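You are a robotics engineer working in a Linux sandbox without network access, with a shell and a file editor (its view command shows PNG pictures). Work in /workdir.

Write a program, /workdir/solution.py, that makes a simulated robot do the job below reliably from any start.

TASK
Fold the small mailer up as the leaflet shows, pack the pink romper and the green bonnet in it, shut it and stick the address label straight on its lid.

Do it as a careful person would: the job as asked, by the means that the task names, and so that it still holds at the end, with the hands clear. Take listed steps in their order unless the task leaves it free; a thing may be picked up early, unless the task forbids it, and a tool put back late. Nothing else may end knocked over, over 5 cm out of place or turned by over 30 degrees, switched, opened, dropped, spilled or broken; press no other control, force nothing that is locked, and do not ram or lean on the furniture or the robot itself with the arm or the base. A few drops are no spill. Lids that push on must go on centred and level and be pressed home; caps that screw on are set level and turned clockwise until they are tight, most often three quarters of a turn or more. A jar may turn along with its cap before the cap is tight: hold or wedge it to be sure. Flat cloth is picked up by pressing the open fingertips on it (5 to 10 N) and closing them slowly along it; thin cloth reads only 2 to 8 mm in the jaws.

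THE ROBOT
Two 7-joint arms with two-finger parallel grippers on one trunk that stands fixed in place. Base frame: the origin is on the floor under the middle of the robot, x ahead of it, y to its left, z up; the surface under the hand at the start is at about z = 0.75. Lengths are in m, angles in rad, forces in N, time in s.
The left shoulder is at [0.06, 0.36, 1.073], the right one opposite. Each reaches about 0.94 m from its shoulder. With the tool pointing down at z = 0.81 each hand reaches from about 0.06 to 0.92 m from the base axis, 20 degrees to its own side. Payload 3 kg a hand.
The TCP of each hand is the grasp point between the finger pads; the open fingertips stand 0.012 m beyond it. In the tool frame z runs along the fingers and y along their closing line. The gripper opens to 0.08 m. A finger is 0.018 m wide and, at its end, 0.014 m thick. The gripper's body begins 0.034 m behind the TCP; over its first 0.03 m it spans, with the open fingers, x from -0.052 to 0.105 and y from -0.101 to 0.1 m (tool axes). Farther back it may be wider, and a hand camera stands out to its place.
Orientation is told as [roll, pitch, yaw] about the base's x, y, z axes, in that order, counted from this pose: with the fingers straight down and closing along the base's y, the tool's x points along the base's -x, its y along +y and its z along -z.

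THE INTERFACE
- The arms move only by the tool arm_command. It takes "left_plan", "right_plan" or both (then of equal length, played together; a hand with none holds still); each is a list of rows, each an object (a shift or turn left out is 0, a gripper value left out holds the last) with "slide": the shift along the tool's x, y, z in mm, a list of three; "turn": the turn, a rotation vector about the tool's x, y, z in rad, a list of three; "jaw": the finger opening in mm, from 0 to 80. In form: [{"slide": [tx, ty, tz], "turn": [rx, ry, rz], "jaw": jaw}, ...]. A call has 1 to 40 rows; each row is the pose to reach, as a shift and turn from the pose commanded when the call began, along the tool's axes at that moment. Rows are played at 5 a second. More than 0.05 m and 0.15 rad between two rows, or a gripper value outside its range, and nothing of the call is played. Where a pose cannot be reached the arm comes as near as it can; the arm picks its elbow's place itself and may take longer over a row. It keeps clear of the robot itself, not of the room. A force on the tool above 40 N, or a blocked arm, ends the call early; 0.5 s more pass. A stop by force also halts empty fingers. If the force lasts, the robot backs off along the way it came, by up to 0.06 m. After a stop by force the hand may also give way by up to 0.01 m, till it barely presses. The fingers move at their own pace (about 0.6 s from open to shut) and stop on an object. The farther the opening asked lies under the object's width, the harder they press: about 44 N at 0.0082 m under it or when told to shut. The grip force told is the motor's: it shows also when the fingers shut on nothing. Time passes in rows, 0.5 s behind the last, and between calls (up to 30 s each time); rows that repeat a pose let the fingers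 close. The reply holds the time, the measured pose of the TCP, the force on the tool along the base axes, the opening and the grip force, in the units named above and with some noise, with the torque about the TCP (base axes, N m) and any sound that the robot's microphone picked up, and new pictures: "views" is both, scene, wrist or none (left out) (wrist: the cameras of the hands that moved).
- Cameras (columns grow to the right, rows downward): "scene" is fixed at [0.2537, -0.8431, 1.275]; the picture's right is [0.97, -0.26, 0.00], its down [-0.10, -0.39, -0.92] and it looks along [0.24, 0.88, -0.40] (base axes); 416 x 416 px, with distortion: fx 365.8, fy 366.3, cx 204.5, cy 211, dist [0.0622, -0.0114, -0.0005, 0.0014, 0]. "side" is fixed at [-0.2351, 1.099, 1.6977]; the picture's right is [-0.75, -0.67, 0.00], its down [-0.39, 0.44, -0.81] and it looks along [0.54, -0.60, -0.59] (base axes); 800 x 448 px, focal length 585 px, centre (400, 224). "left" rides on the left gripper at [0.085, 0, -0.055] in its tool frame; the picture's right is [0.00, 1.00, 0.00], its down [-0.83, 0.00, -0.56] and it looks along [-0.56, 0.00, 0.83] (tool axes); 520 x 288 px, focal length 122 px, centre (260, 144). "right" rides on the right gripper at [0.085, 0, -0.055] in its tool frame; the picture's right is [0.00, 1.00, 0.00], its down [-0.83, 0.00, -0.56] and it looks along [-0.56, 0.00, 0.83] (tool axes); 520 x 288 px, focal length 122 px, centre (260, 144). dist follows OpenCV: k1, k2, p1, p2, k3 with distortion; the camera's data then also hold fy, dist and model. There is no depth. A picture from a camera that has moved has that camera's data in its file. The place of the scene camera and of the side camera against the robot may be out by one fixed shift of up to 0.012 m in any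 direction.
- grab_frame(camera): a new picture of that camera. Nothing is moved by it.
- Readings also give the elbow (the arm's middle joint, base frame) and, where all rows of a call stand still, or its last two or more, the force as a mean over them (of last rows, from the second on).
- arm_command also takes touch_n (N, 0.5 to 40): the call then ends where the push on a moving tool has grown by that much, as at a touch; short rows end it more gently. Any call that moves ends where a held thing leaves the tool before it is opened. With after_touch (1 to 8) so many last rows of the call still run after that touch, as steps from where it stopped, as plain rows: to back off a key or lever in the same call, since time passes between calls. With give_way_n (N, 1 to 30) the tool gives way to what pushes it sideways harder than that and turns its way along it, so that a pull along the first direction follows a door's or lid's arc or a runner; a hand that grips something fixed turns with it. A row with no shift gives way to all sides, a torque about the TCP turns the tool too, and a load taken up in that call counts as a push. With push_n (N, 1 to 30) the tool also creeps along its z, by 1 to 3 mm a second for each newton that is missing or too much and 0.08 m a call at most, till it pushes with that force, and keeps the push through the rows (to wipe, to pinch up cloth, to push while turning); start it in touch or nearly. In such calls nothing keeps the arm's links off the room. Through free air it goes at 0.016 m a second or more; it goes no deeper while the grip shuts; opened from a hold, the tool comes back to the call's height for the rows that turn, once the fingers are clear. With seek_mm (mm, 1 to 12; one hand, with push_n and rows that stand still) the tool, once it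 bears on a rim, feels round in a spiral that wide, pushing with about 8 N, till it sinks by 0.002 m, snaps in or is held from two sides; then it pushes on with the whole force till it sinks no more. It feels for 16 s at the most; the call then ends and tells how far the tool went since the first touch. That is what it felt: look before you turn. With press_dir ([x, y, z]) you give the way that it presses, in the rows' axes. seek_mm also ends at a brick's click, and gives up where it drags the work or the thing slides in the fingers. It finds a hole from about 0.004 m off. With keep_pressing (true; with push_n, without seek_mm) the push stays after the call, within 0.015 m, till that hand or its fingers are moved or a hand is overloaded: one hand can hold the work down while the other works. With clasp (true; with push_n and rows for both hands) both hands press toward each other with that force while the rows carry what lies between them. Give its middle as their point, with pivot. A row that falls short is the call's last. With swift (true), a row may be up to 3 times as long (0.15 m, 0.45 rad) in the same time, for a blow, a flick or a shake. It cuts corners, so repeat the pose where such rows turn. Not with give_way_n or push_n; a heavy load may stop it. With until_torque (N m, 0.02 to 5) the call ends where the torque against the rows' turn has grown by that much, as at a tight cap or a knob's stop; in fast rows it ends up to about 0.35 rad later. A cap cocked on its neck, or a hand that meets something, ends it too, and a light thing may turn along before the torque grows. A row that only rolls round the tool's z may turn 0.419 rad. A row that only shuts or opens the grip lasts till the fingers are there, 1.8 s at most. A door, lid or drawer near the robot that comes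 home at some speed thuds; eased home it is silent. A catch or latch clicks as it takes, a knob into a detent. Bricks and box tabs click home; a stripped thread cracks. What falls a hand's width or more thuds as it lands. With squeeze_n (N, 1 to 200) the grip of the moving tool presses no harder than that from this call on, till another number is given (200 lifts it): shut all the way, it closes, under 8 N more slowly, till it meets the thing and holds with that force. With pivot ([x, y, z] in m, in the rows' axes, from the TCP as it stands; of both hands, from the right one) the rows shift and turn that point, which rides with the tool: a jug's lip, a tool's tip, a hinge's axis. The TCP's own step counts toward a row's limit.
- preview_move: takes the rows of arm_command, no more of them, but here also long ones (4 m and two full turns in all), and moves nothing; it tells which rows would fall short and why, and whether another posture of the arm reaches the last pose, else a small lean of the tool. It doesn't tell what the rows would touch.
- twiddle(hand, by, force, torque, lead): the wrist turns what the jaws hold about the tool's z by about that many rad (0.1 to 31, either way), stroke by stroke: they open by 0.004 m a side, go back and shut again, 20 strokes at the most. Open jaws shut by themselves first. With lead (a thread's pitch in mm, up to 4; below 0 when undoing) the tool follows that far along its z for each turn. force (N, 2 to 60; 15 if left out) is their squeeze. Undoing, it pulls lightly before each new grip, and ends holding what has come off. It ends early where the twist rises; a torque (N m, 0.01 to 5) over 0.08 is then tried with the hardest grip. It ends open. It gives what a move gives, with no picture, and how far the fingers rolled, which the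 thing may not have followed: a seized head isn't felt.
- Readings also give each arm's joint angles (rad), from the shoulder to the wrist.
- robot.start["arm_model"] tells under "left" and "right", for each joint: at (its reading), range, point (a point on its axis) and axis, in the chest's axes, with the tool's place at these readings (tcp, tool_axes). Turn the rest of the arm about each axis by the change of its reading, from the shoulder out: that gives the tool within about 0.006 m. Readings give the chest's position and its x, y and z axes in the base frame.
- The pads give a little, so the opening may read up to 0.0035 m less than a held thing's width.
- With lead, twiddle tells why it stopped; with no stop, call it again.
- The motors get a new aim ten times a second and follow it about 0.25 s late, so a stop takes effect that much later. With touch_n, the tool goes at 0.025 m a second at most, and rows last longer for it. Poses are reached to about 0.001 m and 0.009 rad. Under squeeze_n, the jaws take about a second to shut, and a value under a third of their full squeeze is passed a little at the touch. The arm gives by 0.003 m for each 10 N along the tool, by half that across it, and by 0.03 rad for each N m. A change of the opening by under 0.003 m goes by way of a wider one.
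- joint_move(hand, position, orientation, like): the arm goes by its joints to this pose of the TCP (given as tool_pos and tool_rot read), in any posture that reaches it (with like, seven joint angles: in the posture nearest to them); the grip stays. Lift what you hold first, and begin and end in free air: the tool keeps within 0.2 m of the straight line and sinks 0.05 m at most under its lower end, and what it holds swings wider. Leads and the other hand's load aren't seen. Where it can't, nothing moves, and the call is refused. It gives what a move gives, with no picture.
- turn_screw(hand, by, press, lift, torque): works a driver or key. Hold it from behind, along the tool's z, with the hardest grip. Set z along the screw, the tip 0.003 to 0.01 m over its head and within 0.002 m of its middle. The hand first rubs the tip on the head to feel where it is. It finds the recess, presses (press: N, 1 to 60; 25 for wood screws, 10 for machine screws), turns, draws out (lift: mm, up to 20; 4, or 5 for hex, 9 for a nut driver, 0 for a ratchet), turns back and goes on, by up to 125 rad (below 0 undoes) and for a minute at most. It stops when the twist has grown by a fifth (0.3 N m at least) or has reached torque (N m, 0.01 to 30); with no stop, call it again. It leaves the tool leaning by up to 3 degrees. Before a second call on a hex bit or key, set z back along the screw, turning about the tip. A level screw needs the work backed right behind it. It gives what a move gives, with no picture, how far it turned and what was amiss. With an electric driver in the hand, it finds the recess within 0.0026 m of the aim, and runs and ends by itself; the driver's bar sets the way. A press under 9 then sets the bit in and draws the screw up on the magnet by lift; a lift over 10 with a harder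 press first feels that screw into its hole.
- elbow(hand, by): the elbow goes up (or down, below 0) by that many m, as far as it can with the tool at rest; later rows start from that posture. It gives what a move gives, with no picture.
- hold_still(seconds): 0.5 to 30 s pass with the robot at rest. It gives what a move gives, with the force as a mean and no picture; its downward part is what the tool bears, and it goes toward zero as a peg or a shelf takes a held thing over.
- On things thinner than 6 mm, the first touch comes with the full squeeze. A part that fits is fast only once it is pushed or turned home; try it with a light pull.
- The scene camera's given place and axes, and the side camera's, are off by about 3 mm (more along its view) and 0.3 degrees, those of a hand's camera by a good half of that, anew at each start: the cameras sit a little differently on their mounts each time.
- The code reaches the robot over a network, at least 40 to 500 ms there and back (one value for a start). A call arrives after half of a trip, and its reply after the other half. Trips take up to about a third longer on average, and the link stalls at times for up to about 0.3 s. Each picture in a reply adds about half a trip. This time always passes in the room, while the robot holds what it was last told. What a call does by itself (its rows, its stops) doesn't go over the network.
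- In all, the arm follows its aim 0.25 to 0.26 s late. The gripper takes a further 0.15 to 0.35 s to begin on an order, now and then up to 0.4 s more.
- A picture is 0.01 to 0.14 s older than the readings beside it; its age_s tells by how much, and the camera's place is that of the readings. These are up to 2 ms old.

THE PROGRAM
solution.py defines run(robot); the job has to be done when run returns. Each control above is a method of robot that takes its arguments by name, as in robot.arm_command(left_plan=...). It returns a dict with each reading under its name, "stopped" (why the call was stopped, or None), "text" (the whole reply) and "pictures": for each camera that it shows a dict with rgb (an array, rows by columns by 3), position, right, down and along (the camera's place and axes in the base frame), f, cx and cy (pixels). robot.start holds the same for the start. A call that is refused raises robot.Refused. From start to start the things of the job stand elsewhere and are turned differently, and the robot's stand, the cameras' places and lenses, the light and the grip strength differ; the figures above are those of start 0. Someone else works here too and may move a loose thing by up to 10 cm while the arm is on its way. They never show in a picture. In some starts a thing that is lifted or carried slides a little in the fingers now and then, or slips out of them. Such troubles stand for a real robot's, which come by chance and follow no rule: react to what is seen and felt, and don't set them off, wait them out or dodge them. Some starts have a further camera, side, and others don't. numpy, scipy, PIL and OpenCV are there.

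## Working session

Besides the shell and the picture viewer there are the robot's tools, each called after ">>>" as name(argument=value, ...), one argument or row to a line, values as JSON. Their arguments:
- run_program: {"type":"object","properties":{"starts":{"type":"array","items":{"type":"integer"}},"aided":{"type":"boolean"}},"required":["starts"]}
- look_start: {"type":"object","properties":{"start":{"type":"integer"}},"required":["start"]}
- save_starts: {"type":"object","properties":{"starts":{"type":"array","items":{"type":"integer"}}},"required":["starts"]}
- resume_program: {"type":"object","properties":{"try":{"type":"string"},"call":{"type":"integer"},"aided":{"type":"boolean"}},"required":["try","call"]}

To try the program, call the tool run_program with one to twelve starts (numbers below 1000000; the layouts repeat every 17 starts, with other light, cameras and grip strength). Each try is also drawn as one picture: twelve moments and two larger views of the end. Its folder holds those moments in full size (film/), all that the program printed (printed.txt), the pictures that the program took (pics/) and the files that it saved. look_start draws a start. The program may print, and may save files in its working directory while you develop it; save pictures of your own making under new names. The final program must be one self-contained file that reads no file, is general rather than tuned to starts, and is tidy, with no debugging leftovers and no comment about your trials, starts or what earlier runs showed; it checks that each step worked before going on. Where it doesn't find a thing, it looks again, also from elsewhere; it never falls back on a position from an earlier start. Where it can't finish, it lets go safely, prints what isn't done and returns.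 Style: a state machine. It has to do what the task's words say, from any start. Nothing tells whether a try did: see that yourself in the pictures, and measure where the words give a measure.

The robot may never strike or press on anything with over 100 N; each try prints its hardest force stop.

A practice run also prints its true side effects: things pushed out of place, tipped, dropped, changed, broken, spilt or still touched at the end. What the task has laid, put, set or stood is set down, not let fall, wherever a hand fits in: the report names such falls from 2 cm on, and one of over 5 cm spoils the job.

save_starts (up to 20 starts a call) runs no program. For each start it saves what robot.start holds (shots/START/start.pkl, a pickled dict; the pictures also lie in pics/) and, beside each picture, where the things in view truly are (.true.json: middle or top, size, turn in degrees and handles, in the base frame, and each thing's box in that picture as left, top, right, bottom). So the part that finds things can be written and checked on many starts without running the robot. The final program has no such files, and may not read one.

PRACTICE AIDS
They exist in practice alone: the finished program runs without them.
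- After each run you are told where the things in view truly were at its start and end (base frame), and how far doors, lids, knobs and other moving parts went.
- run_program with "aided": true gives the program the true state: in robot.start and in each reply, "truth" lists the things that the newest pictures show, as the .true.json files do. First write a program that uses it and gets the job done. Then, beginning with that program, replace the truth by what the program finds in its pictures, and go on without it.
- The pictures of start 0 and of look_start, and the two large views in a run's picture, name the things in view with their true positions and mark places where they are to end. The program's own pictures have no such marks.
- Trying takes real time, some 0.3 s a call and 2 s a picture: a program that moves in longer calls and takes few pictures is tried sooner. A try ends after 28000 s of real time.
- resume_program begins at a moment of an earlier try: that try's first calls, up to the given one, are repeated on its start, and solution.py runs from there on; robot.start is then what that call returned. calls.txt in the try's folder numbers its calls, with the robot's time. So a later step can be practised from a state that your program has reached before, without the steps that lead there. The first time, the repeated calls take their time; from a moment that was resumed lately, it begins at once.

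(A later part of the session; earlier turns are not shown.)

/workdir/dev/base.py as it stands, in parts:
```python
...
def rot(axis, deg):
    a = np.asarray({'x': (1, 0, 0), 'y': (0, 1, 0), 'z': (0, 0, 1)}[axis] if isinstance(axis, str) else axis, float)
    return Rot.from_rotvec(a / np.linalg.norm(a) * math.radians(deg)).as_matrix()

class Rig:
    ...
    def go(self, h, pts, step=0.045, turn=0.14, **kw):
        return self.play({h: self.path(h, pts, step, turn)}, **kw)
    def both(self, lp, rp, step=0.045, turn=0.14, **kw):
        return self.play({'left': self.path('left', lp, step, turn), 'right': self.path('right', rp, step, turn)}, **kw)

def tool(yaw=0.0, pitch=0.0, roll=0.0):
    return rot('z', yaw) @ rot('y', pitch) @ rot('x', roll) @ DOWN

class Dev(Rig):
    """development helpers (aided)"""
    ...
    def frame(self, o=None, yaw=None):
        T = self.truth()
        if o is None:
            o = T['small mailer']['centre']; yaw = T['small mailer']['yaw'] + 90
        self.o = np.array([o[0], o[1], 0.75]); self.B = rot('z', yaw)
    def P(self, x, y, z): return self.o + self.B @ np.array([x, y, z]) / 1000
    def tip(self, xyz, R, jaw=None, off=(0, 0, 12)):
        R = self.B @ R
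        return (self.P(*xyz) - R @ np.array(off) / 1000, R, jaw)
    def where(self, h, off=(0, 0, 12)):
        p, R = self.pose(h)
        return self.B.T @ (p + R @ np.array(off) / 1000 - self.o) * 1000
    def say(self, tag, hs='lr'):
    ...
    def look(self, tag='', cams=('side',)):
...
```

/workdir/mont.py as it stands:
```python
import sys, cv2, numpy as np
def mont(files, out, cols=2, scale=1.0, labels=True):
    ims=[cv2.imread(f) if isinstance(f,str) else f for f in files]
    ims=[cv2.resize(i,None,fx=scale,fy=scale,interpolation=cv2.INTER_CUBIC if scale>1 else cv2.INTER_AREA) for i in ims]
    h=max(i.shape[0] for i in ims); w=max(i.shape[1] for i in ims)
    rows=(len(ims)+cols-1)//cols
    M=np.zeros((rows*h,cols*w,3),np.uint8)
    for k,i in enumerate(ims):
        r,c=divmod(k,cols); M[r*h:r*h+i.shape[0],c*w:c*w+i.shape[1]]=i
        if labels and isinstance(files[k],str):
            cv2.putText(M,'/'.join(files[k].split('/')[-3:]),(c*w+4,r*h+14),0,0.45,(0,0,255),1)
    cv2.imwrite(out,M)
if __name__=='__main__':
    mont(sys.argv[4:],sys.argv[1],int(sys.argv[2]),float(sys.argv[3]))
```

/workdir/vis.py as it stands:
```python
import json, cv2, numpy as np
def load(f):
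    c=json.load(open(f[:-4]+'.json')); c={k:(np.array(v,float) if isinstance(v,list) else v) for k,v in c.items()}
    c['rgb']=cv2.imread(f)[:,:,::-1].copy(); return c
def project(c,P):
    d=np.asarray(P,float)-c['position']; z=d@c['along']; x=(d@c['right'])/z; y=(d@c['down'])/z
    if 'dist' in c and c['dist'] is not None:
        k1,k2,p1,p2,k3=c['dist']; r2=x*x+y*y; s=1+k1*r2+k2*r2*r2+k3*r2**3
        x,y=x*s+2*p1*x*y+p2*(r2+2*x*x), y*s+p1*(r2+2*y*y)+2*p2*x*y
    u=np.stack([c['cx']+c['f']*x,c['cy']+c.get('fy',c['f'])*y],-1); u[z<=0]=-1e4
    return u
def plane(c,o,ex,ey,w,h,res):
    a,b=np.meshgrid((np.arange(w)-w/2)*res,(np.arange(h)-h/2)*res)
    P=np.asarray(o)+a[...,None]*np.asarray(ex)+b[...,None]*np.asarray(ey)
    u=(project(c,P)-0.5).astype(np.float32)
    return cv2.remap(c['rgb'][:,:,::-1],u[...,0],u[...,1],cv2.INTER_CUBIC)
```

```bash
cd /workdir; python3 -c "
from vis import *
from mont import mont
import glob
d=sorted(glob.glob('runs/*'))[-1]
fs=sorted(glob.glob(d+'/pics/*_right.png'))[1:]
ims=[cv2.imread(f)[::-1,::-1][50:170,160:360].copy() for f in fs]
mont(ims,'v/a.png',3,3)
"
```

```text
(no output)
```

View /workdir/v/a.png

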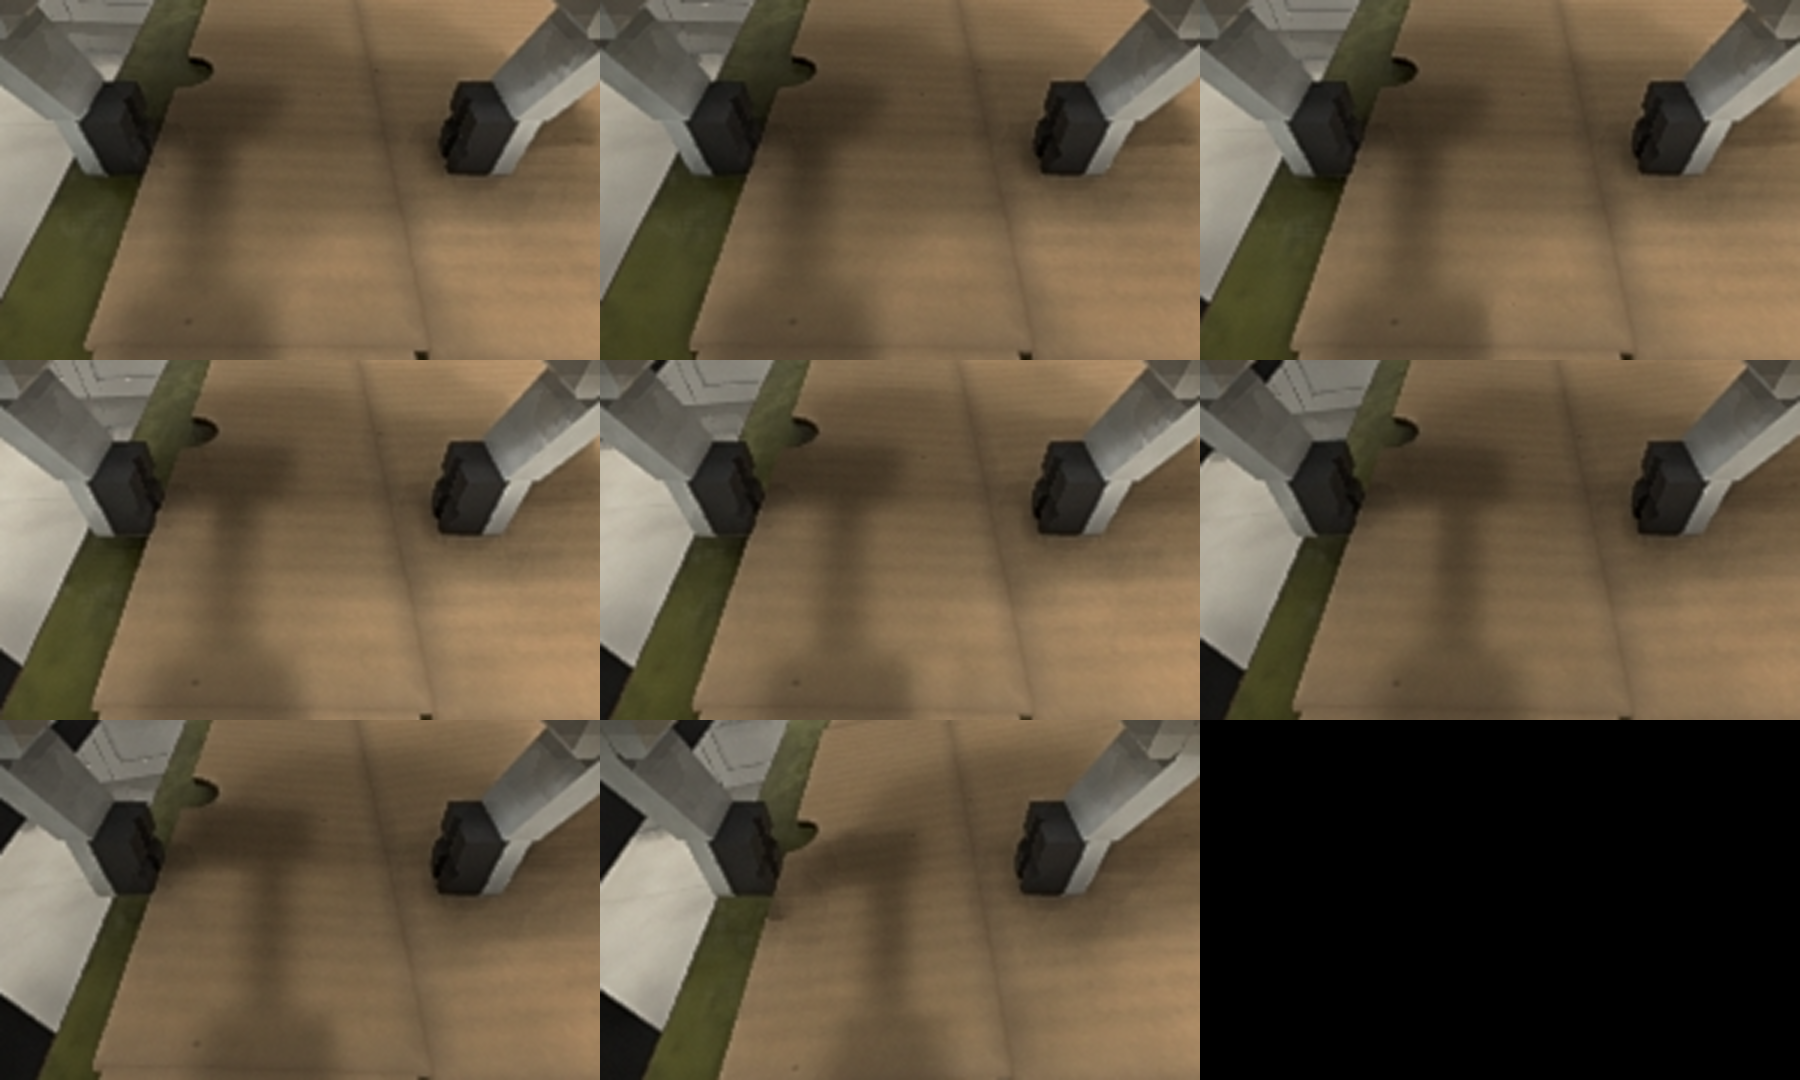

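```bash
cd /workdir; grep -E "^##|right_wrist|right_tool_rot" runs/010_start9/log.txt | paste - - - - | sed 's/right_//g'; sed -n '/## al9/,/## al11/p' runs/010_start9/log.txt | grep -v "^left\|^right_\|^chest"
```

```text
## press	tool_rot: [-0.03, -0.002, 1.553]	wrist_force: [-4.5, -3.5, 16.0]	wrist_torque: [-0.01, -0.07, -0.04]
## squeeze	tool_rot: [-0.03, 0.0, 1.553]	wrist_force: [-3.1, -0.8, 15.1]	wrist_torque: [-0.01, -0.03, 0.02]
## al1	tool_rot: [-0.002, -0.002, 1.554]	wrist_force: [-4.2, -0.3, 12.5]	wrist_torque: [-0.05, -0.48, 0.0]
## al3	tool_rot: [0.033, -0.002, 1.555]	wrist_force: [-3.5, -0.5, 11.1]	wrist_torque: [-0.02, -0.53, -0.08]
## al5	tool_rot: [0.063, -0.002, 1.555]	wrist_force: [-3.2, 0.8, 10.9]	wrist_torque: [0.05, -0.6, -0.01]
## al7	tool_rot: [0.098, -0.002, 1.555]	wrist_force: [-3.9, 0.3, 11.3]	wrist_torque: [-0.01, -0.67, -0.02]
## al9	tool_rot: [0.131, -0.003, 1.555]	wrist_force: [-1.9, -0.2, 10.5]	wrist_torque: [-0.02, -0.75, 0.0]
## al11	tool_rot: [0.171, -0.004, 1.557]	wrist_force: [1.7, -0.3, 11.4]	wrist_torque: [-0.03, -0.51, 0.02]
## al9
t: 28.0
right joints allow a turn about the tool's z of: [3.84, -3.491]
## al11
```

```bash
cd /workdir
cat > dev/e2.py <<'EOF'
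def run(robot):
    g = Dev(robot); g.frame((0.4882,-0.049), -1.0)
    h='right'; Y=-45
    g.go('left', [g.tip((0,350,250), tool(0))])
    X=-20
    def at(al, z, jaw=None, w=80):
        return g.tip((X-2,Y,z), rot('y',al)@tool(90), jaw, off=(0,-52,12))
    g.go(h, [at(0,150,80), at(0,10)])
    for sq, zz in ((14,-3.5),(20,-5)):
        a0, z = -1.5,-2
        g.go(h, [at(a0,4)], step=0.003)
        g.go(h, [at(a0,z)]+[(None,)]*2, step=0.001)
        g.go(h, [(None,None,66)], squeeze_n=7); g.say('squeeze','r')
        g.go(h, [at(1,zz,60),(None,),(None,)], squeeze_n=sq, step=0.001); g.say('squeeze2','r')
        for al in (9,14,20,27):
            g.go(h, [at(al,zz)]+[(None,)]*2, step=0.002, turn=0.03); g.say('al%d'%al,'r'); print('   tq',g.last['right_wrist_torque'][1]); T=g.look('',('right',))
            if g.last['right_finger_force']<2: break
        else: break
        p,R = g.cmd[h]
        g.go(h, [(p+g.B@np.array([0,0,0.012]),R),(None,None,80),(None,),(None,)], step=0.01)
        X = -20+(g.B.T@(np.array(T['small mailer']['centre'])-g.o))[0]*1000
    else: return
    p,R = g.cmd[h]
    g.go(h, [(None,None,80),(p+g.B@np.array([0,0,0.008]),R),(p+g.B@np.array([0,0,0.09]),R,80)], step=0.01); g.say('up','r'); g.look('released',('right',))
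    robot.hold_still(seconds=10); g.look('10s',('right',))
EOF
cat dev/base.py dev/e2.py > solution.py
```

```text
(no output)
```

>>> run_program(
  starts=[9],
  aided=true,
)

```text
start 9: the program ran to its end; ended at 37 s after 18 calls; force stops 1, the hardest at 40 N; side effects: none; picture: runs/011_start9/film.png
truly, at the start (base frame, m): small mailer middle [0.488, -0.049, 0.751], turned -91.0 degrees; pink romper middle [0.526, 0.274, 0.758], turned 7.0 degrees; small mailer inside top [0.492, -0.049, 0.753], turned -91.0 degrees; green bonnet middle [0.495, 0.393, 0.759], turned 9.0 degrees; address label middle [0.458, -0.452, 0.825], turned -81.0 degrees; small mailer left inner wall middle [0.492, 0.158, 0.751], turned to -0.0 degrees (shut 90.0, open 0.0); small mailer left wall top middle [0.491, 0.123, 0.751], turned to -0.0 degrees (shut 90.0, open 0.0); small mailer left outer wall middle [0.49, 0.087, 0.751], turned to -0.0 degrees (shut 90.0, open 0.0); small mailer left back ear middle [0.57, 0.071, 0.751], turned to 0.0 degrees (shut 90.0, open 0.0); small mailer right back ear middle [0.565, -0.171, 0.751], turned to 0.0 degrees (shut 90.0, open 0.0); small mailer right lid wing middle [0.646, -0.167, 0.751], turned to 0.0 degrees (shut 90.0, open 0.0); small mailer left front ear middle [0.411, 0.074, 0.751], turned to -0.0 degrees (shut 90.0, open 0.0); small mailer right wall top middle [0.485, -0.221, 0.751], turned to -0.0 degrees (shut 90.0, open 0.0); small mailer right inner wall middle [0.484, -0.256, 0.751], turned to -0.0 degrees (shut 90.0, open 0.0); small mailer right outer wall middle [0.485, -0.185, 0.751], turned to -0.0 degrees (shut 90.0, open 0.0); small mailer left lid wing middle [0.65, 0.064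, 0.751], turned to 0.0 degrees (shut 90.0, open 0.0)
truly, at the end (base frame, m): small mailer middle [0.503, -0.046, 0.752], turned -91.0 degrees; pink romper middle [0.526, 0.274, 0.758], turned 7.0 degrees; small mailer inside top [0.507, -0.047, 0.753], turned -91.0 degrees; green bonnet middle [0.495, 0.393, 0.759], turned 9.0 degrees; address label middle [0.458, -0.452, 0.825], turned -81.0 degrees; small mailer front wall middle [0.423, -0.045, 0.752], turned to 0.3 degrees (shut 90.0, open 0.0); small mailer right front ear middle [0.422, -0.167, 0.752], turned to 0.2 degrees (shut 90.0, open 0.0); small mailer right outer wall middle [0.502, -0.182, 0.752], turned to 0.2 degrees (shut 90.0, open 0.0); small mailer right wall top middle [0.501, -0.218, 0.752], turned to -0.2 degrees (shut 90.0, open 0.0); small mailer left front ear middle [0.426, 0.076, 0.752], turned to 0.0 degrees (shut 90.0, open 0.0); small mailer back wall middle [0.585, -0.048, 0.752], turned to 0.0 degrees (shut 90.0, open 0.0); small mailer right back ear middle [0.581, -0.169, 0.752], turned to 0.3 degrees (shut 90.0, open 0.0); small mailer right inner wall middle [0.501, -0.253, 0.752], turned to -0.1 degrees (shut 90.0, open 0.0); small mailer left outer wall middle [0.505, 0.089, 0.752], turned to 0.2 degrees (shut 90.0, open 0.0); small mailer left back ear middle [0.585, 0.074, 0.752], turned to 0.4 degrees (shut 90.0, open 0.0); small mailer left wall top middle [0.506, 0.125, 0.752], turned to -0.0 degrees (shut 90.0, open 0.0)
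truly, parts that move: small mailer left inner wall turns from 90 (shut) to 0 (open) degrees: -0 at the start, -0 to -0 on the way, -0 at the end; small mailer left wall top turns from 90 (shut) to 0 (open) degrees: -0 at the start, -0 to -0 on the way, -0 at the end; small mailer left outer wall turns from 90 (shut) to 0 (open) degrees: -0 at the start, -0 to 0.2 on the way, 0.2 at the end; small mailer left back ear turns from 90 (shut) to 0 (open) degrees: 0 at the start, 0 to 0.4 on the way, 0.4 at the end; small mailer right back ear turns from 90 (shut) to 0 (open) degrees: 0 at the start, 0 to 0.3 on the way, 0.3 at the end; small mailer right lid wing turns from 90 (shut) to 0 (open) degrees: 0 at the start, 0 to 0 on the way, 0 at the end; small mailer left front ear turns from 90 (shut) to 0 (open) degrees: -0 at the start, -0 to -0 on the way, 0 at the end; small mailer right wall top turns from 90 (shut) to 0 (open) degrees: -0 at the start, -0.2 to -0 on the way, -0.2 at the end
squeeze t=14 r(-74.3 -44.2 1.9) F(-3.2 -1.0 15.5) w76.2 g6
squeeze2 t=16 r(-73.9 -44.1 2.9) F(-3.5 -2.3 14.1) w75.1 g12
al9 t=18 r(-71.0 -43.7 8.7) F(1.7 0.9 7.8) w60.3 g1
   tq -0.36
  LOOK   box[2.0, 1.0, 1.0] yaw-1 tilt0
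squeeze t=28 r(-72.4 -44.3 2.0) F(-5.1 -2.5 14.9) w68.3 g8
squeeze2 t=29 r(-72.3 -43.5 2.7) F(-6.1 -1.0 16.5) w65.3 g15
al9 t=32 r(-70.8 -43.5 7.9) F(-3.5 -0.5 12.9) w62.8 g4
   tq -0.65
  LOOK  fw=10 row=1 box[10.0, 2.0, 1.0] yaw-1 tilt0
al14 t=35 r(-69.5 -43.1 13.4) F(-0.5 -0.4 4.4) w68.8 g0 STOP row 5 (right hand): the force on the tool passed its limit at 40 N (the readings are from after the stop); the commande
   tq -0.14
  LOOK   box[16.0, 2.0, 1.0] yaw-1 tilt0
```

```bash
cd /workdir
cat > dev/e2.py <<'EOF'
def run(robot):
    g = Dev(robot); g.frame((0.4882,-0.049), -1.0)
    h='right'; Y=-45
    g.go('left', [g.tip((0,350,250), tool(0))])
    R=tool(90)
    g.go(h, [g.tip((20,0,150),R,50), g.tip((20,0,8),R)])
    g.go(h, [g.tip((20,0,0),R)]+[(None,)]*2, step=0.002); g.say('press','r')
    g.go(h, [g.tip((5,0,0),R)], step=0.003); g.say('drag','r')
    g.go(h, [g.tip((-10,0,0),R)], step=0.003); g.say('drag','r')
    g.go(h, [g.tip((-10,0,40),R,80)], step=0.02); T=g.look('',('right',))
    dx=(g.B.T@(np.array(T['small mailer']['centre'])-g.o))[0]*1000
    if dx>-18: return
    g.frame(T['small mailer']['centre'], T['small mailer']['yaw']+90)
    def at(al, z, jaw=None):
        # pivot: inner finger's near corner for al<0, far corner for al>0
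        R=rot('y',al)@tool(90)
        return g.tip((-36,Y,z),R,jaw,off=(0,-41,12)) if al<0 else g.tip((-22,Y,z),R,jaw,off=(0,-55,12))
    g.go(h, [at(-8,40), at(-8,6)])
    g.go(h, [at(-8,-2)]+[(None,)]*2, step=0.001); g.say('press','r')
    g.go(h, [(None,None,60)], squeeze_n=7); g.say('squeeze','r'); g.look('',('right',))
    for al in (0,7,14,21,28):
        g.go(h, [at(al,-2-max(al,0)/15)]+[(None,)]*2, step=0.002, turn=0.03); g.say('al%d'%al,'r'); print('   tq',g.last['right_wrist_torque'][1]); T=g.look('',('right',))
        if g.last['right_finger_force']<2: return
    p,R = g.cmd[h]
    g.go(h, [(None,None,80),(p+g.B@np.array([0,0,0.008]),R),(p+g.B@np.array([0,0,0.09]),R,80)], step=0.01); g.say('up','r'); g.look('released',('right',))
    robot.hold_still(seconds=10); g.look('10s',('right',))
EOF
cat dev/base.py dev/e2.py > solution.py
```

```text
(no output)
```

>>> run_program(
  starts=[9],
  aided=true,
)

```text
start 9: the program ran to its end; ended at 12 s after 7 calls; force stops 0; side effects: none; picture: runs/012_start9/film.png
truly, at the start (base frame, m): small mailer middle [0.488, -0.049, 0.751], turned -91.0 degrees; pink romper middle [0.526, 0.274, 0.758], turned 7.0 degrees; small mailer inside top [0.492, -0.049, 0.753], turned -91.0 degrees; green bonnet middle [0.495, 0.393, 0.759], turned 9.0 degrees; address label middle [0.458, -0.452, 0.825], turned -81.0 degrees; small mailer left inner wall middle [0.492, 0.158, 0.751], turned to -0.0 degrees (shut 90.0, open 0.0); small mailer left wall top middle [0.491, 0.123, 0.751], turned to -0.0 degrees (shut 90.0, open 0.0); small mailer left outer wall middle [0.49, 0.087, 0.751], turned to -0.0 degrees (shut 90.0, open 0.0); small mailer left back ear middle [0.57, 0.071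, 0.751], turned to 0.0 degrees (shut 90.0, open 0.0); small mailer right back ear middle [0.565, -0.171, 0.751], turned to 0.0 degrees (shut 90.0, open 0.0); small mailer right lid wing middle [0.646, -0.167, 0.751], turned to 0.0 degrees (shut 90.0, open 0.0); small mailer left front ear middle [0.411, 0.074, 0.751], turned to -0.0 degrees (shut 90.0, open 0.0); small mailer right wall top middle [0.485, -0.221, 0.751], turned to -0.0 degrees (shut 90.0, open 0.0); small mailer right inner wall middle [0.484, -0.256, 0.751], turned to -0.0 degrees (shut 90.0, open 0.0); small mailer right outer wall middle [0.485, -0.185, 0.751], turned to -0.0 degrees (shut 90.0, open 0.0); small mailer left lid wing middle [0.65, 0.064, 0.751], turned to 0.0 degrees (shut 90.0, open 0.0)
truly, at the end (base frame, m): small mailer middle [0.477, -0.048, 0.752], turned -91.0 degrees; pink romper middle [0.526, 0.274, 0.758], turned 7.0 degrees; small mailer inside top [0.481, -0.048, 0.753], turned -91.0 degrees; green bonnet middle [0.495, 0.393, 0.759], turned 9.0 degrees; address label middle [0.458, -0.452, 0.825], turned -81.0 degrees; small mailer back wall middle [0.558, -0.049, 0.751], turned to 0.0 degrees (shut 90.0, open 0.0); small mailer front wall middle [0.396, -0.046, 0.752], turned to 0.1 degrees (shut 90.0, open 0.0); small mailer right outer wall middle [0.474, -0.184, 0.752], turned to 0.0 degrees (shut 90.0, open 0.0); small mailer left outer wall middle [0.48, 0.088, 0.752], turned to 0.0 degrees (shut 90.0, open 0.0); small mailer right back ear middle [0.554, -0.17, 0.752], turned to 0.0 degrees (shut 90.0, open 0.0); small mailer left back ear middle [0.559, 0.072, 0.752], turned to 0.0 degrees (shut 90.0, open 0.0); small mailer right front ear middle [0.395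, -0.167, 0.752], turned to 0.0 degrees (shut 90.0, open 0.0); small mailer left front ear middle [0.4, 0.075, 0.752], turned to 0.0 degrees (shut 90.0, open 0.0); small mailer lid middle [0.637, -0.051, 0.752], turned to 0.0 degrees (shut 90.0, open 0.0); small mailer right wall top middle [0.474, -0.22, 0.752], turned to 0.0 degrees (shut 90.0, open 0.0); small mailer left wall top middle [0.48, 0.124, 0.752], turned to -0.0 degrees (shut 90.0, open 0.0)
truly, parts that move: small mailer left inner wall turns from 90 (shut) to 0 (open) degrees: -0 at the start, -0 to -0 on the way, -0 at the end; small mailer left wall top turns from 90 (shut) to 0 (open) degrees: -0 at the start, -0 to -0 on the way, -0 at the end; small mailer left outer wall turns from 90 (shut) to 0 (open) degrees: -0 at the start, -0 to -0 on the way, 0 at the end; small mailer left back ear turns from 90 (shut) to 0 (open) degrees: 0 at the start, 0 to 0 on the way, 0 at the end; small mailer right back ear turns from 90 (shut) to 0 (open) degrees: 0 at the start, 0 to 0 on the way, 0 at the end; small mailer right lid wing turns from 90 (shut) to 0 (open) degrees: 0 at the start, 0 to 0 on the way, 0 at the end; small mailer left front ear turns from 90 (shut) to 0 (open) degrees: -0 at the start, -0 to -0 on the way, 0 at the end; small mailer right wall top turns from 90 (shut) to 0 (open) degrees: -0 at the start, -0 to -0 on the way, 0 at the end
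press t=7 r(19.7 0.3 3.4) F(-2.4 -1.5 7.5) w50.2 g0
drag t=9 r(7.6 0.2 3.1) F(3.1 -1.4 7.5) w49.8 g0
drag t=10 r(-9.0 0.3 3.4) F(1.7 -1.4 7.0) w49.9 g0
  LOOK   box[-11.0, 1.0, 2.0] yaw-1 tilt0
```

```bash
cd /workdir
python3 - <<'EOF'
s=open('dev/e2.py').read()
a=s.index("    g.go('left', [g.tip((0,350"); b=s.index("    dx=")
s=s[:a]+'''    R=tool(0)
    def two(x,z,**k): g.both([g.tip((x,205,z),R,0)],[g.tip((x,-205,z),R,0)],**k)
    two(62,150); two(62,6); two(62,0,step=0.002); g.say('down')
    two(25,0,step=0.003); g.say('pulled'); two(30,2); 
    g.both([g.tip((30,205,150),R),g.tip((0,350,250), R)],[g.tip((30,-205,80),R,80),g.tip((-60,Y,80),tool(90))]); T=g.look('',('right',))
'''+s[b:]
open('dev/e2.py','w').write(s)
EOF
cat dev/base.py dev/e2.py > solution.py
```

```text
(no output)
```

>>> run_program(
  starts=[9],
  aided=true,
)

```text
start 9: the program ran to its end; ended at 51 s after 25 calls; force stops 0; side effects: none; picture: runs/013_start9/film.png
truly, at the start (base frame, m): small mailer middle [0.488, -0.049, 0.751], turned -91.0 degrees; pink romper middle [0.526, 0.274, 0.758], turned 7.0 degrees; small mailer inside top [0.492, -0.049, 0.753], turned -91.0 degrees; green bonnet middle [0.495, 0.393, 0.759], turned 9.0 degrees; address label middle [0.458, -0.452, 0.825], turned -81.0 degrees; small mailer left inner wall middle [0.492, 0.158, 0.751], turned to -0.0 degrees (shut 90.0, open 0.0); small mailer left wall top middle [0.491, 0.123, 0.751], turned to -0.0 degrees (shut 90.0, open 0.0); small mailer left outer wall middle [0.49, 0.087, 0.751], turned to -0.0 degrees (shut 90.0, open 0.0); small mailer left back ear middle [0.57, 0.071, 0.751], turned to 0.0 degrees (shut 90.0, open 0.0); small mailer right back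 ear middle [0.565, -0.171, 0.751], turned to 0.0 degrees (shut 90.0, open 0.0); small mailer right lid wing middle [0.646, -0.167, 0.751], turned to 0.0 degrees (shut 90.0, open 0.0); small mailer left front ear middle [0.411, 0.074, 0.751], turned to -0.0 degrees (shut 90.0, open 0.0); small mailer right wall top middle [0.485, -0.221, 0.751], turned to -0.0 degrees (shut 90.0, open 0.0); small mailer right inner wall middle [0.484, -0.256, 0.751], turned to -0.0 degrees (shut 90.0, open 0.0); small mailer right outer wall middle [0.485, -0.185, 0.751], turned to -0.0 degrees (shut 90.0, open 0.0); small mailer left lid wing middle [0.65, 0.064, 0.751], turned to 0.0 degrees (shut 90.0, open 0.0)
truly, at the end (base frame, m): small mailer middle [0.468, -0.047, 0.752], turned -90.0 degrees; pink romper middle [0.526, 0.274, 0.758], turned 7.0 degrees; small mailer inside top [0.472, -0.047, 0.753], turned -90.0 degrees; green bonnet middle [0.495, 0.393, 0.759], turned 9.0 degrees; address label middle [0.458, -0.452, 0.825], turned -81.0 degrees; small mailer front wall middle [0.389, -0.046, 0.761], turned to 18.0 degrees (shut 90.0, open 0.0); small mailer right front ear middle [0.389, -0.167, 0.761], turned to 0.0 degrees (shut 90.0, open 0.0); small mailer right outer wall middle [0.467, -0.183, 0.752], turned to 0.7 degrees (shut 90.0, open 0.0); small mailer right wall top middle [0.467, -0.218, 0.752], turned to -0.0 degrees (shut 90.0, open 0.0); small mailer left front ear middle [0.391, 0.075, 0.761], turned to 0.0 degrees (shut 90.0, open 0.0); small mailer back wall middle [0.549, -0.047, 0.752], turned to -0.0 degrees (shut 90.0, open 0.0); small mailer right back ear middle [0.547, -0.168, 0.752], turned to 0.1 degrees (shut 90.0, open 0.0); small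 mailer right inner wall middle [0.466, -0.253, 0.753], turned to -0.0 degrees (shut 90.0, open 0.0); small mailer left outer wall middle [0.469, 0.089, 0.752], turned to 0.1 degrees (shut 90.0, open 0.0); small mailer left back ear middle [0.549, 0.074, 0.752], turned to 0.0 degrees (shut 90.0, open 0.0); small mailer left wall top middle [0.47, 0.125, 0.752], turned to -0.1 degrees (shut 90.0, open 0.0)
truly, parts that move: small mailer left inner wall turns from 90 (shut) to 0 (open) degrees: -0 at the start, -0 to -0 on the way, 0 at the end; small mailer left wall top turns from 90 (shut) to 0 (open) degrees: -0 at the start, -0.1 to -0 on the way, -0.1 at the end; small mailer left outer wall turns from 90 (shut) to 0 (open) degrees: -0 at the start, -0 to 0.1 on the way, 0.1 at the end; small mailer left back ear turns from 90 (shut) to 0 (open) degrees: 0 at the start, 0 to 0 on the way, 0 at the end; small mailer right back ear turns from 90 (shut) to 0 (open) degrees: 0 at the start, 0 to 0.1 on the way, 0.1 at the end; small mailer right lid wing turns from 90 (shut) to 0 (open) degrees: 0 at the start, 0 to 0 on the way, 0 at the end; small mailer left front ear turns from 90 (shut) to 0 (open) degrees: -0 at the start, -0 to -0 on the way, 0 at the end; small mailer right wall top turns from 90 (shut) to 0 (open) degrees: -0 at the start, -0 to -0 on the way, -0 at the end
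down t=5 l(61.8 205.4 0.3) F(0.3 0.2 0.9) w0.4 g31 r(61.9 -205.0 0.3) F(-0.4 -0.4 0.5) w0.0 g28
pulled t=8 l(25.0 205.1 0.3) F(-0.3 -0.0 0.0) w0.4 g30 r(25.0 -205.0 0.3) F(-0.6 0.5 0.0) w0.0 g26
  LOOK   box[-29.0, -1.0, 2.0] yaw-1 tilt0
press t=17 r(-75.9 -44.7 -3.4) F(-2.5 -2.1 10.6) w79.5 g0
squeeze t=23 r(-74.3 -44.4 -3.1) F(-0.6 -2.7 11.6) w75.0 g6
  LOOK   box[-0.0, 1.0, 1.0] yaw-1 tilt0
al0 t=25 r(-75.1 -44.2 2.0) F(1.6 0.2 9.5) w74.5 g5
   tq -0.51
  LOOK  fw=8 box[-0.0, 2.0, 1.0] yaw-1 tilt0
al7 t=28 r(-75.0 -44.3 7.3) F(-1.4 -0.9 8.1) w73.3 g6
   tq -0.7
  LOOK  fw=15 box[-0.0, 2.0, 1.0] yaw-1 tilt0
al14 t=30 r(-73.7 -44.4 13.4) F(-0.4 -0.4 6.6) w72.0 g6
   tq -0.61
  LOOK  fw=24 box[-0.0, 2.0, 1.0] yaw-1 tilt0
al21 t=32 r(-72.0 -44.4 19.2) F(-0.5 1.6 7.2) w69.6 g5
   tq -0.52
  LOOK  fw=34 box[-0.0, 2.0, 1.0] yaw-1 tilt0
al28 t=35 r(-69.2 -44.6 24.5) F(-0.7 1.1 8.3) w67.2 g4
   tq -0.46
  LOOK  fw=43 box[-0.0, 2.0, 1.0] yaw-1 tilt0
up t=40 r(-70.2 -45.3 111.8) F(-0.7 -0.9 -0.6) w80.0 g0
  LOOK released fw=18 row=1 box[9.0, 2.0, 2.0] yaw0 tilt0
  LOOK 10s fw=18 row=1 box[9.0, 2.0, 2.0] yaw0 tilt0
```

```bash
cd /workdir
cat > dev/model.py <<'EOF'

# The blank, in mm. Box frame: origin on the table under the floor's middle, x towards the lid, y left, z up.
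CARD = 2.5
HALF_X, HALF_Y, WALL = 48.5, 103.3, 65.0

def _rect(x0, x1, y0, y1):
    return [(x0, y0), (x1, y0), (x1, y1), (x0, y1)]

def _panels():
    """name: (parent, point on the hinge, outward direction, outline), all as the blank lies flat."""
    panels = {
        'floor': (None, (0, 0), (1, 0), _rect(-48.5, 48.5, -103.3, 103.3)),
        'front': ('floor', (-48.5, 0), (-1, 0), [(-48.5, -100), (-48.5, 100), (-113.5, 100), (-113.5, 10.5), (-106, 7.5),
                                                 (-103, 0), (-106, -7.5), (-113.5, -10.5), (-113.5, -100)]),
        'back': ('floor', (48.5, 0), (1, 0), _rect(48.5, 113.5, -100, 100)),
        'lid': ('back', (113.5, 0), (1, 0), _rect(113.5, 207, -91.5, 91.5)),
        'tuck': ('lid', (207, 0), (1, 0), [(207, -87), (246, -87), (256, -84.3), (263.3, -77), (266, -67), (266, 67),
                                           (263.3, 77), (256, 84.3), (246, 87), (207, 87)]),
    }
    ear = [(51.5, 100), (111, 100), (111, 119), (95.5, 144), (54.5, 144), (51.5, 140)]
    wing = [(115, 91.5), (200, 91.5), (181, 147.5), (156, 147.5), (141, 135.5), (128, 121), (119.5, 106.5)]
    for side, s in (('left', 1), ('right', -1)):
        for name, parent, y, outline in (
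                ('front ear', 'front', 100, [(-a, b) for a, b in ear]), ('back ear', 'back', 100, ear),
                ('wing', 'lid', 91.5, wing), ('outer', 'floor', 103.3, _rect(-49.5, 49.5, 103.3, 168.3)),
                ('top', side + ' outer', 168.3, _rect(-45.5, 45.5, 168.3, 175.3)),
                ('inner', side + ' top', 175.3, [(-45.5, 175.3), (45.5, 175.3), (42.5, 238.5), (-42.5, 238.5)])):
            panels[side + ' ' + name] = (parent, (0, s * y), (0, s), [(a, s * b) for a, b in outline])
    return panels

PANELS = _panels()

def panel_frames(angles):
    """name: (R, t), which carry a point of the flat blank to its folded place in the box frame."""
    frames = {}
    for name, (parent, hinge, out, _) in PANELS.items():
        if parent is None:
            frames[name] = (np.eye(3), np.zeros(3))
            continue
        turn = rot((out[1], -out[0], 0), angles.get(name, 0.0))
        pivot = np.array([hinge[0], hinge[1], CARD / 2])
        R, t = frames[parent]
        frames[name] = (R @ turn, R @ (pivot - turn @ pivot) + t)
    return frames
EOF
cat > clear.py <<'EOF'
exec(open('/workdir/dev/base.py').read()); exec(open('/workdir/dev/model.py').read())
def _box(x0,x1,y0,y1,z0,z1,s=4):
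    ax=[np.linspace(a,b,max(2,int(abs(b-a)/s)+1)) for a,b in ((x0,x1),(y0,y1),(z0,z1))]
    G=np.stack(np.meshgrid(*ax,indexing='ij'),-1); m=np.ones(G.shape[:3],bool); m[1:-1,1:-1,1:-1]=False
    return G[m]
def _cyl(r,z0,z1):
    a,z=np.meshgrid(np.linspace(0,6.283,50),np.arange(z0,z1,6.)); return np.stack([r*np.cos(a),r*np.sin(a),z],-1).reshape(-1,3)
_palm=_box(-1,1,-101,101,-105,-34,0.2)[::1] if False else None
def _mk():
    p=_box(-20,20,-101,101,-105,-34); p[:,0]*=1+0.55*np.clip((-34-p[:,2])/60,0,1)*(1-0.8*(np.abs(p[:,1])/101)**1)
    cam=_box(-15,15,-15,15,-14,14)@rot('y',-34).T+[95,0,-66]
    rod=np.linspace([35,0,-92],[85,0,-72],20); rod=np.vstack([rod+[0,a,b] for a in(-4,4) for b in(-4,4)])
    pil=_box(30,98,-22,22,-140,-108)@rot('z',-135).T
    return dict(palm=p,blk=_box(-52,-30,-18,18,-79,-42),cam=np.vstack([cam,rod]),l7=_cyl(45,-155,-105),pilot=pil,l6=_cyl(55,-290,-155))
_BODY=_mk()
def hand_pts(jaw):
    d=dict(_BODY)
    for s,n in((1,'f+'),(-1,'f-')):
        t=_box(-9,9,0,15,-5,12,2); u=_box(-10,10,0,15,-34,-5,2); u[:,1]+=11*np.clip((-5-u[:,2])/19,0,1)
        for q,k in((t,'tip'),(u,'fin')):
            q=q.copy(); q[:,1]=s*(q[:,1]+jaw/2); d[k+n[1]]=q
    return d
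def poly_d(P,poly):
    A=np.array(poly,float); Bv=np.roll(A,-1,0); E=Bv-A; D=P[:,None,:]-A
    t=np.clip((D*E).sum(-1)/(E*E).sum(-1),0,1); d=np.linalg.norm(D-t[...,None]*E,axis=-1).min(1)
    c=((A[:,1]>P[:,None,1])!=(Bv[:,1]>P[:,None,1]))&(P[:,None,0]<A[:,0]+(P[:,None,1]-A[:,1])*E[:,0]/np.where(E[:,1]==0,1e-9,E[:,1]))
    return np.where(c.sum(1)%2==1,0,d)
def clearance(tip,R,jaw,angles,off=(0,0,12),lim=8,boxes=(),skip=()):
    """tip: box-frame place of tool point off. returns {(part,panel): mm} under lim"""
    F=panel_frames(angles); out={}
    for n,q in hand_pts(jaw).items():
        W=(q-np.array(off))@R.T+np.array(tip)
        if W[:,2].min()<lim and n[:3]!='tip': out[(n,'table')]=W[:,2].min()
        for bn,lo,hi in boxes:
            d=np.linalg.norm(np.maximum(0,np.maximum(np.array(lo)-W,W-np.array(hi))),axis=1).min()
            if d<lim+8: out[(n,bn)]=d
        for pn,(Rp,t) in F.items():
            if pn in skip: continue
            L=(W-t)@Rp; dz=np.maximum(0,np.abs(L[:,2]-1.25)-1.25); m=dz<lim
            if not m.any(): continue
            d=np.hypot(poly_d(L[m,:2],PANELS[pn][3]),dz[m]).min()
            if d<lim: out[(n,pn)]=d
    return out
def show(tag,*a,**k):
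    print(tag,' '.join('%s/%s:%.0f'%(p[0],p[1].replace(' ','_'),d) for p,d in sorted(clearance(*a,**k).items(),key=lambda x:x[1])))
FEEDER=[('feeder',(-110,-460,0),(110,-285,77))]
EOF
cat >> dev/base.py <<'EOF'

TRUE_NAME = {'small mailer': 'floor', 'front wall': 'front', 'back wall': 'back', 'lid': 'lid', 'tuck flap': 'tuck'}
for _s in ('left', 'right'):
    for _a, _b in (('front ear', 'front ear'), ('back ear', 'back ear'), ('lid wing', 'wing'), ('outer wall', 'outer'), ('wall top', 'top'), ('inner wall', 'inner')):
        TRUE_NAME[_s + ' ' + _a] = _s + ' ' + _b

def refit(g, T):
    """box pose from the true hinge pivots that ride on the floor"""
    ref = {'small mailer': (0, 0), 'front wall': (-48.5, 0), 'back wall': (48.5, 0), 'left outer wall': (0, 103.3), 'right outer wall': (0, -103.3)}
    for s, k in (('left', 1), ('right', -1)):
        if abs(T.get(s + ' outer wall', {'now': 9})['now']) < 3: ref[s + ' wall top'] = (0, 168.3 * k); ref[s + ' inner wall'] = (0, 175.3 * k)
    A = np.array([ref[n] for n in ref if n in T], float); W = np.array([T[n].get('pivot', T[n]['centre'])[:2] for n in ref if n in T]) * 1000
    if len(A) == 0: print('refit: nothing seen'); return
    a, w = A - A.mean(0), W - W.mean(0)
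    yaw = math.degrees(math.atan2((a[:, 0] * w[:, 1] - a[:, 1] * w[:, 0]).sum(), (a * w).sum())) if len(A) > 2 else T['small mailer']['yaw'] + 90
    g.frame((W.mean(0) - rot('z', yaw)[:2, :2] @ A.mean(0)) / 1000, yaw)
    print('  frame %.4f %.4f %.1f n=%d' % (g.o[0], g.o[1], yaw, len(A)))
STILL = [(None,)]
EOF
python3 - <<'EOF'
exec(open('/workdir/clear.py').read())
# left hand horizontal under the left wing, palm along X, camera up
for p in (90,80):
  R=rot('x',-p)@tool(-90)
  print(np.round(R,2))
  for th in (30,60,90,120):
    t=math.radians(th); r=125; n=11
    tip=(48.5+r*math.cos(t)+n*math.sin(t),112,r*math.sin(t)-n*math.cos(t))
    show(f'p{p} th{th} {np.round(tip)}',tip,R,0,{'front':88,'back':th})
for X,lean in((0,0),(0,15),(5,20)):
  for jaw,Y in ((80,-45),):
    show(f'pin X{X} lean{lean}',(X,Y,2.5+9*math.sin(math.radians(lean))),tool(0,-lean),jaw,{'front':88,'back':90},skip=('floor',),lim=12)
for p in (0,15,25):
    show(f'flap {p}',(0,-200,5),rot('x',p)@tool(90),80,{'front':88,'back':122},skip=('right inner','right outer','right top'),lim=15,boxes=FEEDER)
    show(f'flapY {p}',(0,-185,5),tool(0,-p),80,{'front':88,'back':122},skip=('right inner','right outer','right top'),lim=15,boxes=FEEDER)
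EOF
```

```text
[[-0.  1.  0.]
 [ 0.  0. -1.]
 [-1. -0. -0.]]
p90 th30 [162. 112.  53.] cam/table:-62 l6/table:-2 tip-/left_wing:0 fin-/left_wing:0 fin+/left_wing:2 tip+/left_wing:3 l7/table:8
p90 th60 [121. 112. 103.] cam/table:-13 tip-/left_wing:0 fin-/left_wing:0 fin+/left_wing:5 tip+/left_wing:6
p90 th90 [ 60. 112. 125.] tip-/left_wing:0 fin-/left_wing:0 cam/left_inner:7
p90 th120 [ -4. 112. 114.] cam/table:-2 cam/left_inner:0 tip-/left_wing:0 fin-/left_wing:0 fin+/left_wing:4 tip+/left_wing:5 cam/left_top:7
[[-0.    1.    0.  ]
 [ 0.17  0.   -0.98]
 [-0.98 -0.   -0.17]]
p80 th30 [162. 112.  53.] cam/table:-46 fin+/left_wing:0 tip-/left_wing:0 fin-/left_wing:0 tip+/left_wing:1
p80 th60 [121. 112. 103.] tip-/left_wing:0 fin-/left_wing:0 cam/table:3 fin+/left_wing:4 tip+/left_wing:4
p80 th90 [ 60. 112. 125.] tip-/left_wing:0 fin-/left_wing:0
p80 th120 [ -4. 112. 114.] tip-/left_wing:0 fin-/left_wing:0 tip+/left_wing:5 fin+/left_wing:6
pin X0 lean0 blk/back:0 blk/lid:0 pilot/lid:0 pilot/right_wing:0 l6/tuck:0 l7/lid:2 l7/tuck:2 tip-/right_outer:3 pilot/tuck:5
pin X0 lean15 pilot/right_wing:0 pilot/lid:2 tip-/right_outer:3 palm/front:7 pilot/tuck:9 palm/right_front_ear:10 blk/lid:11 blk/back:12
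pin X5 lean20 tip-/right_outer:3 pilot/right_wing:4 palm/front:5 pilot/lid:8 palm/right_front_ear:9 blk/lid:12
flap 0 cam/feeder:0 blk/right_wing:0
flapY 0 palm/feeder:0 palm/back:0 palm/lid:0 palm/right_back_ear:0 palm/right_wing:0 fin+/right_back_ear:5 l7/right_wing:9 fin+/right_wing:14
flap 15 cam/feeder:0
flapY 15 palm/feeder:0 palm/lid:0 palm/right_wing:0 palm/back:6 l7/right_wing:6 palm/right_back_ear:7 palm/right_front_ear:10 palm/front:11
flap 25 cam/feeder:0 palm/feeder:16 l7/feeder:17
flapY 25 palm/feeder:0 palm/front:0 palm/right_front_ear:0 palm/right_wing:0 palm/lid:1 l7/right_wing:11 palm/back:14
```

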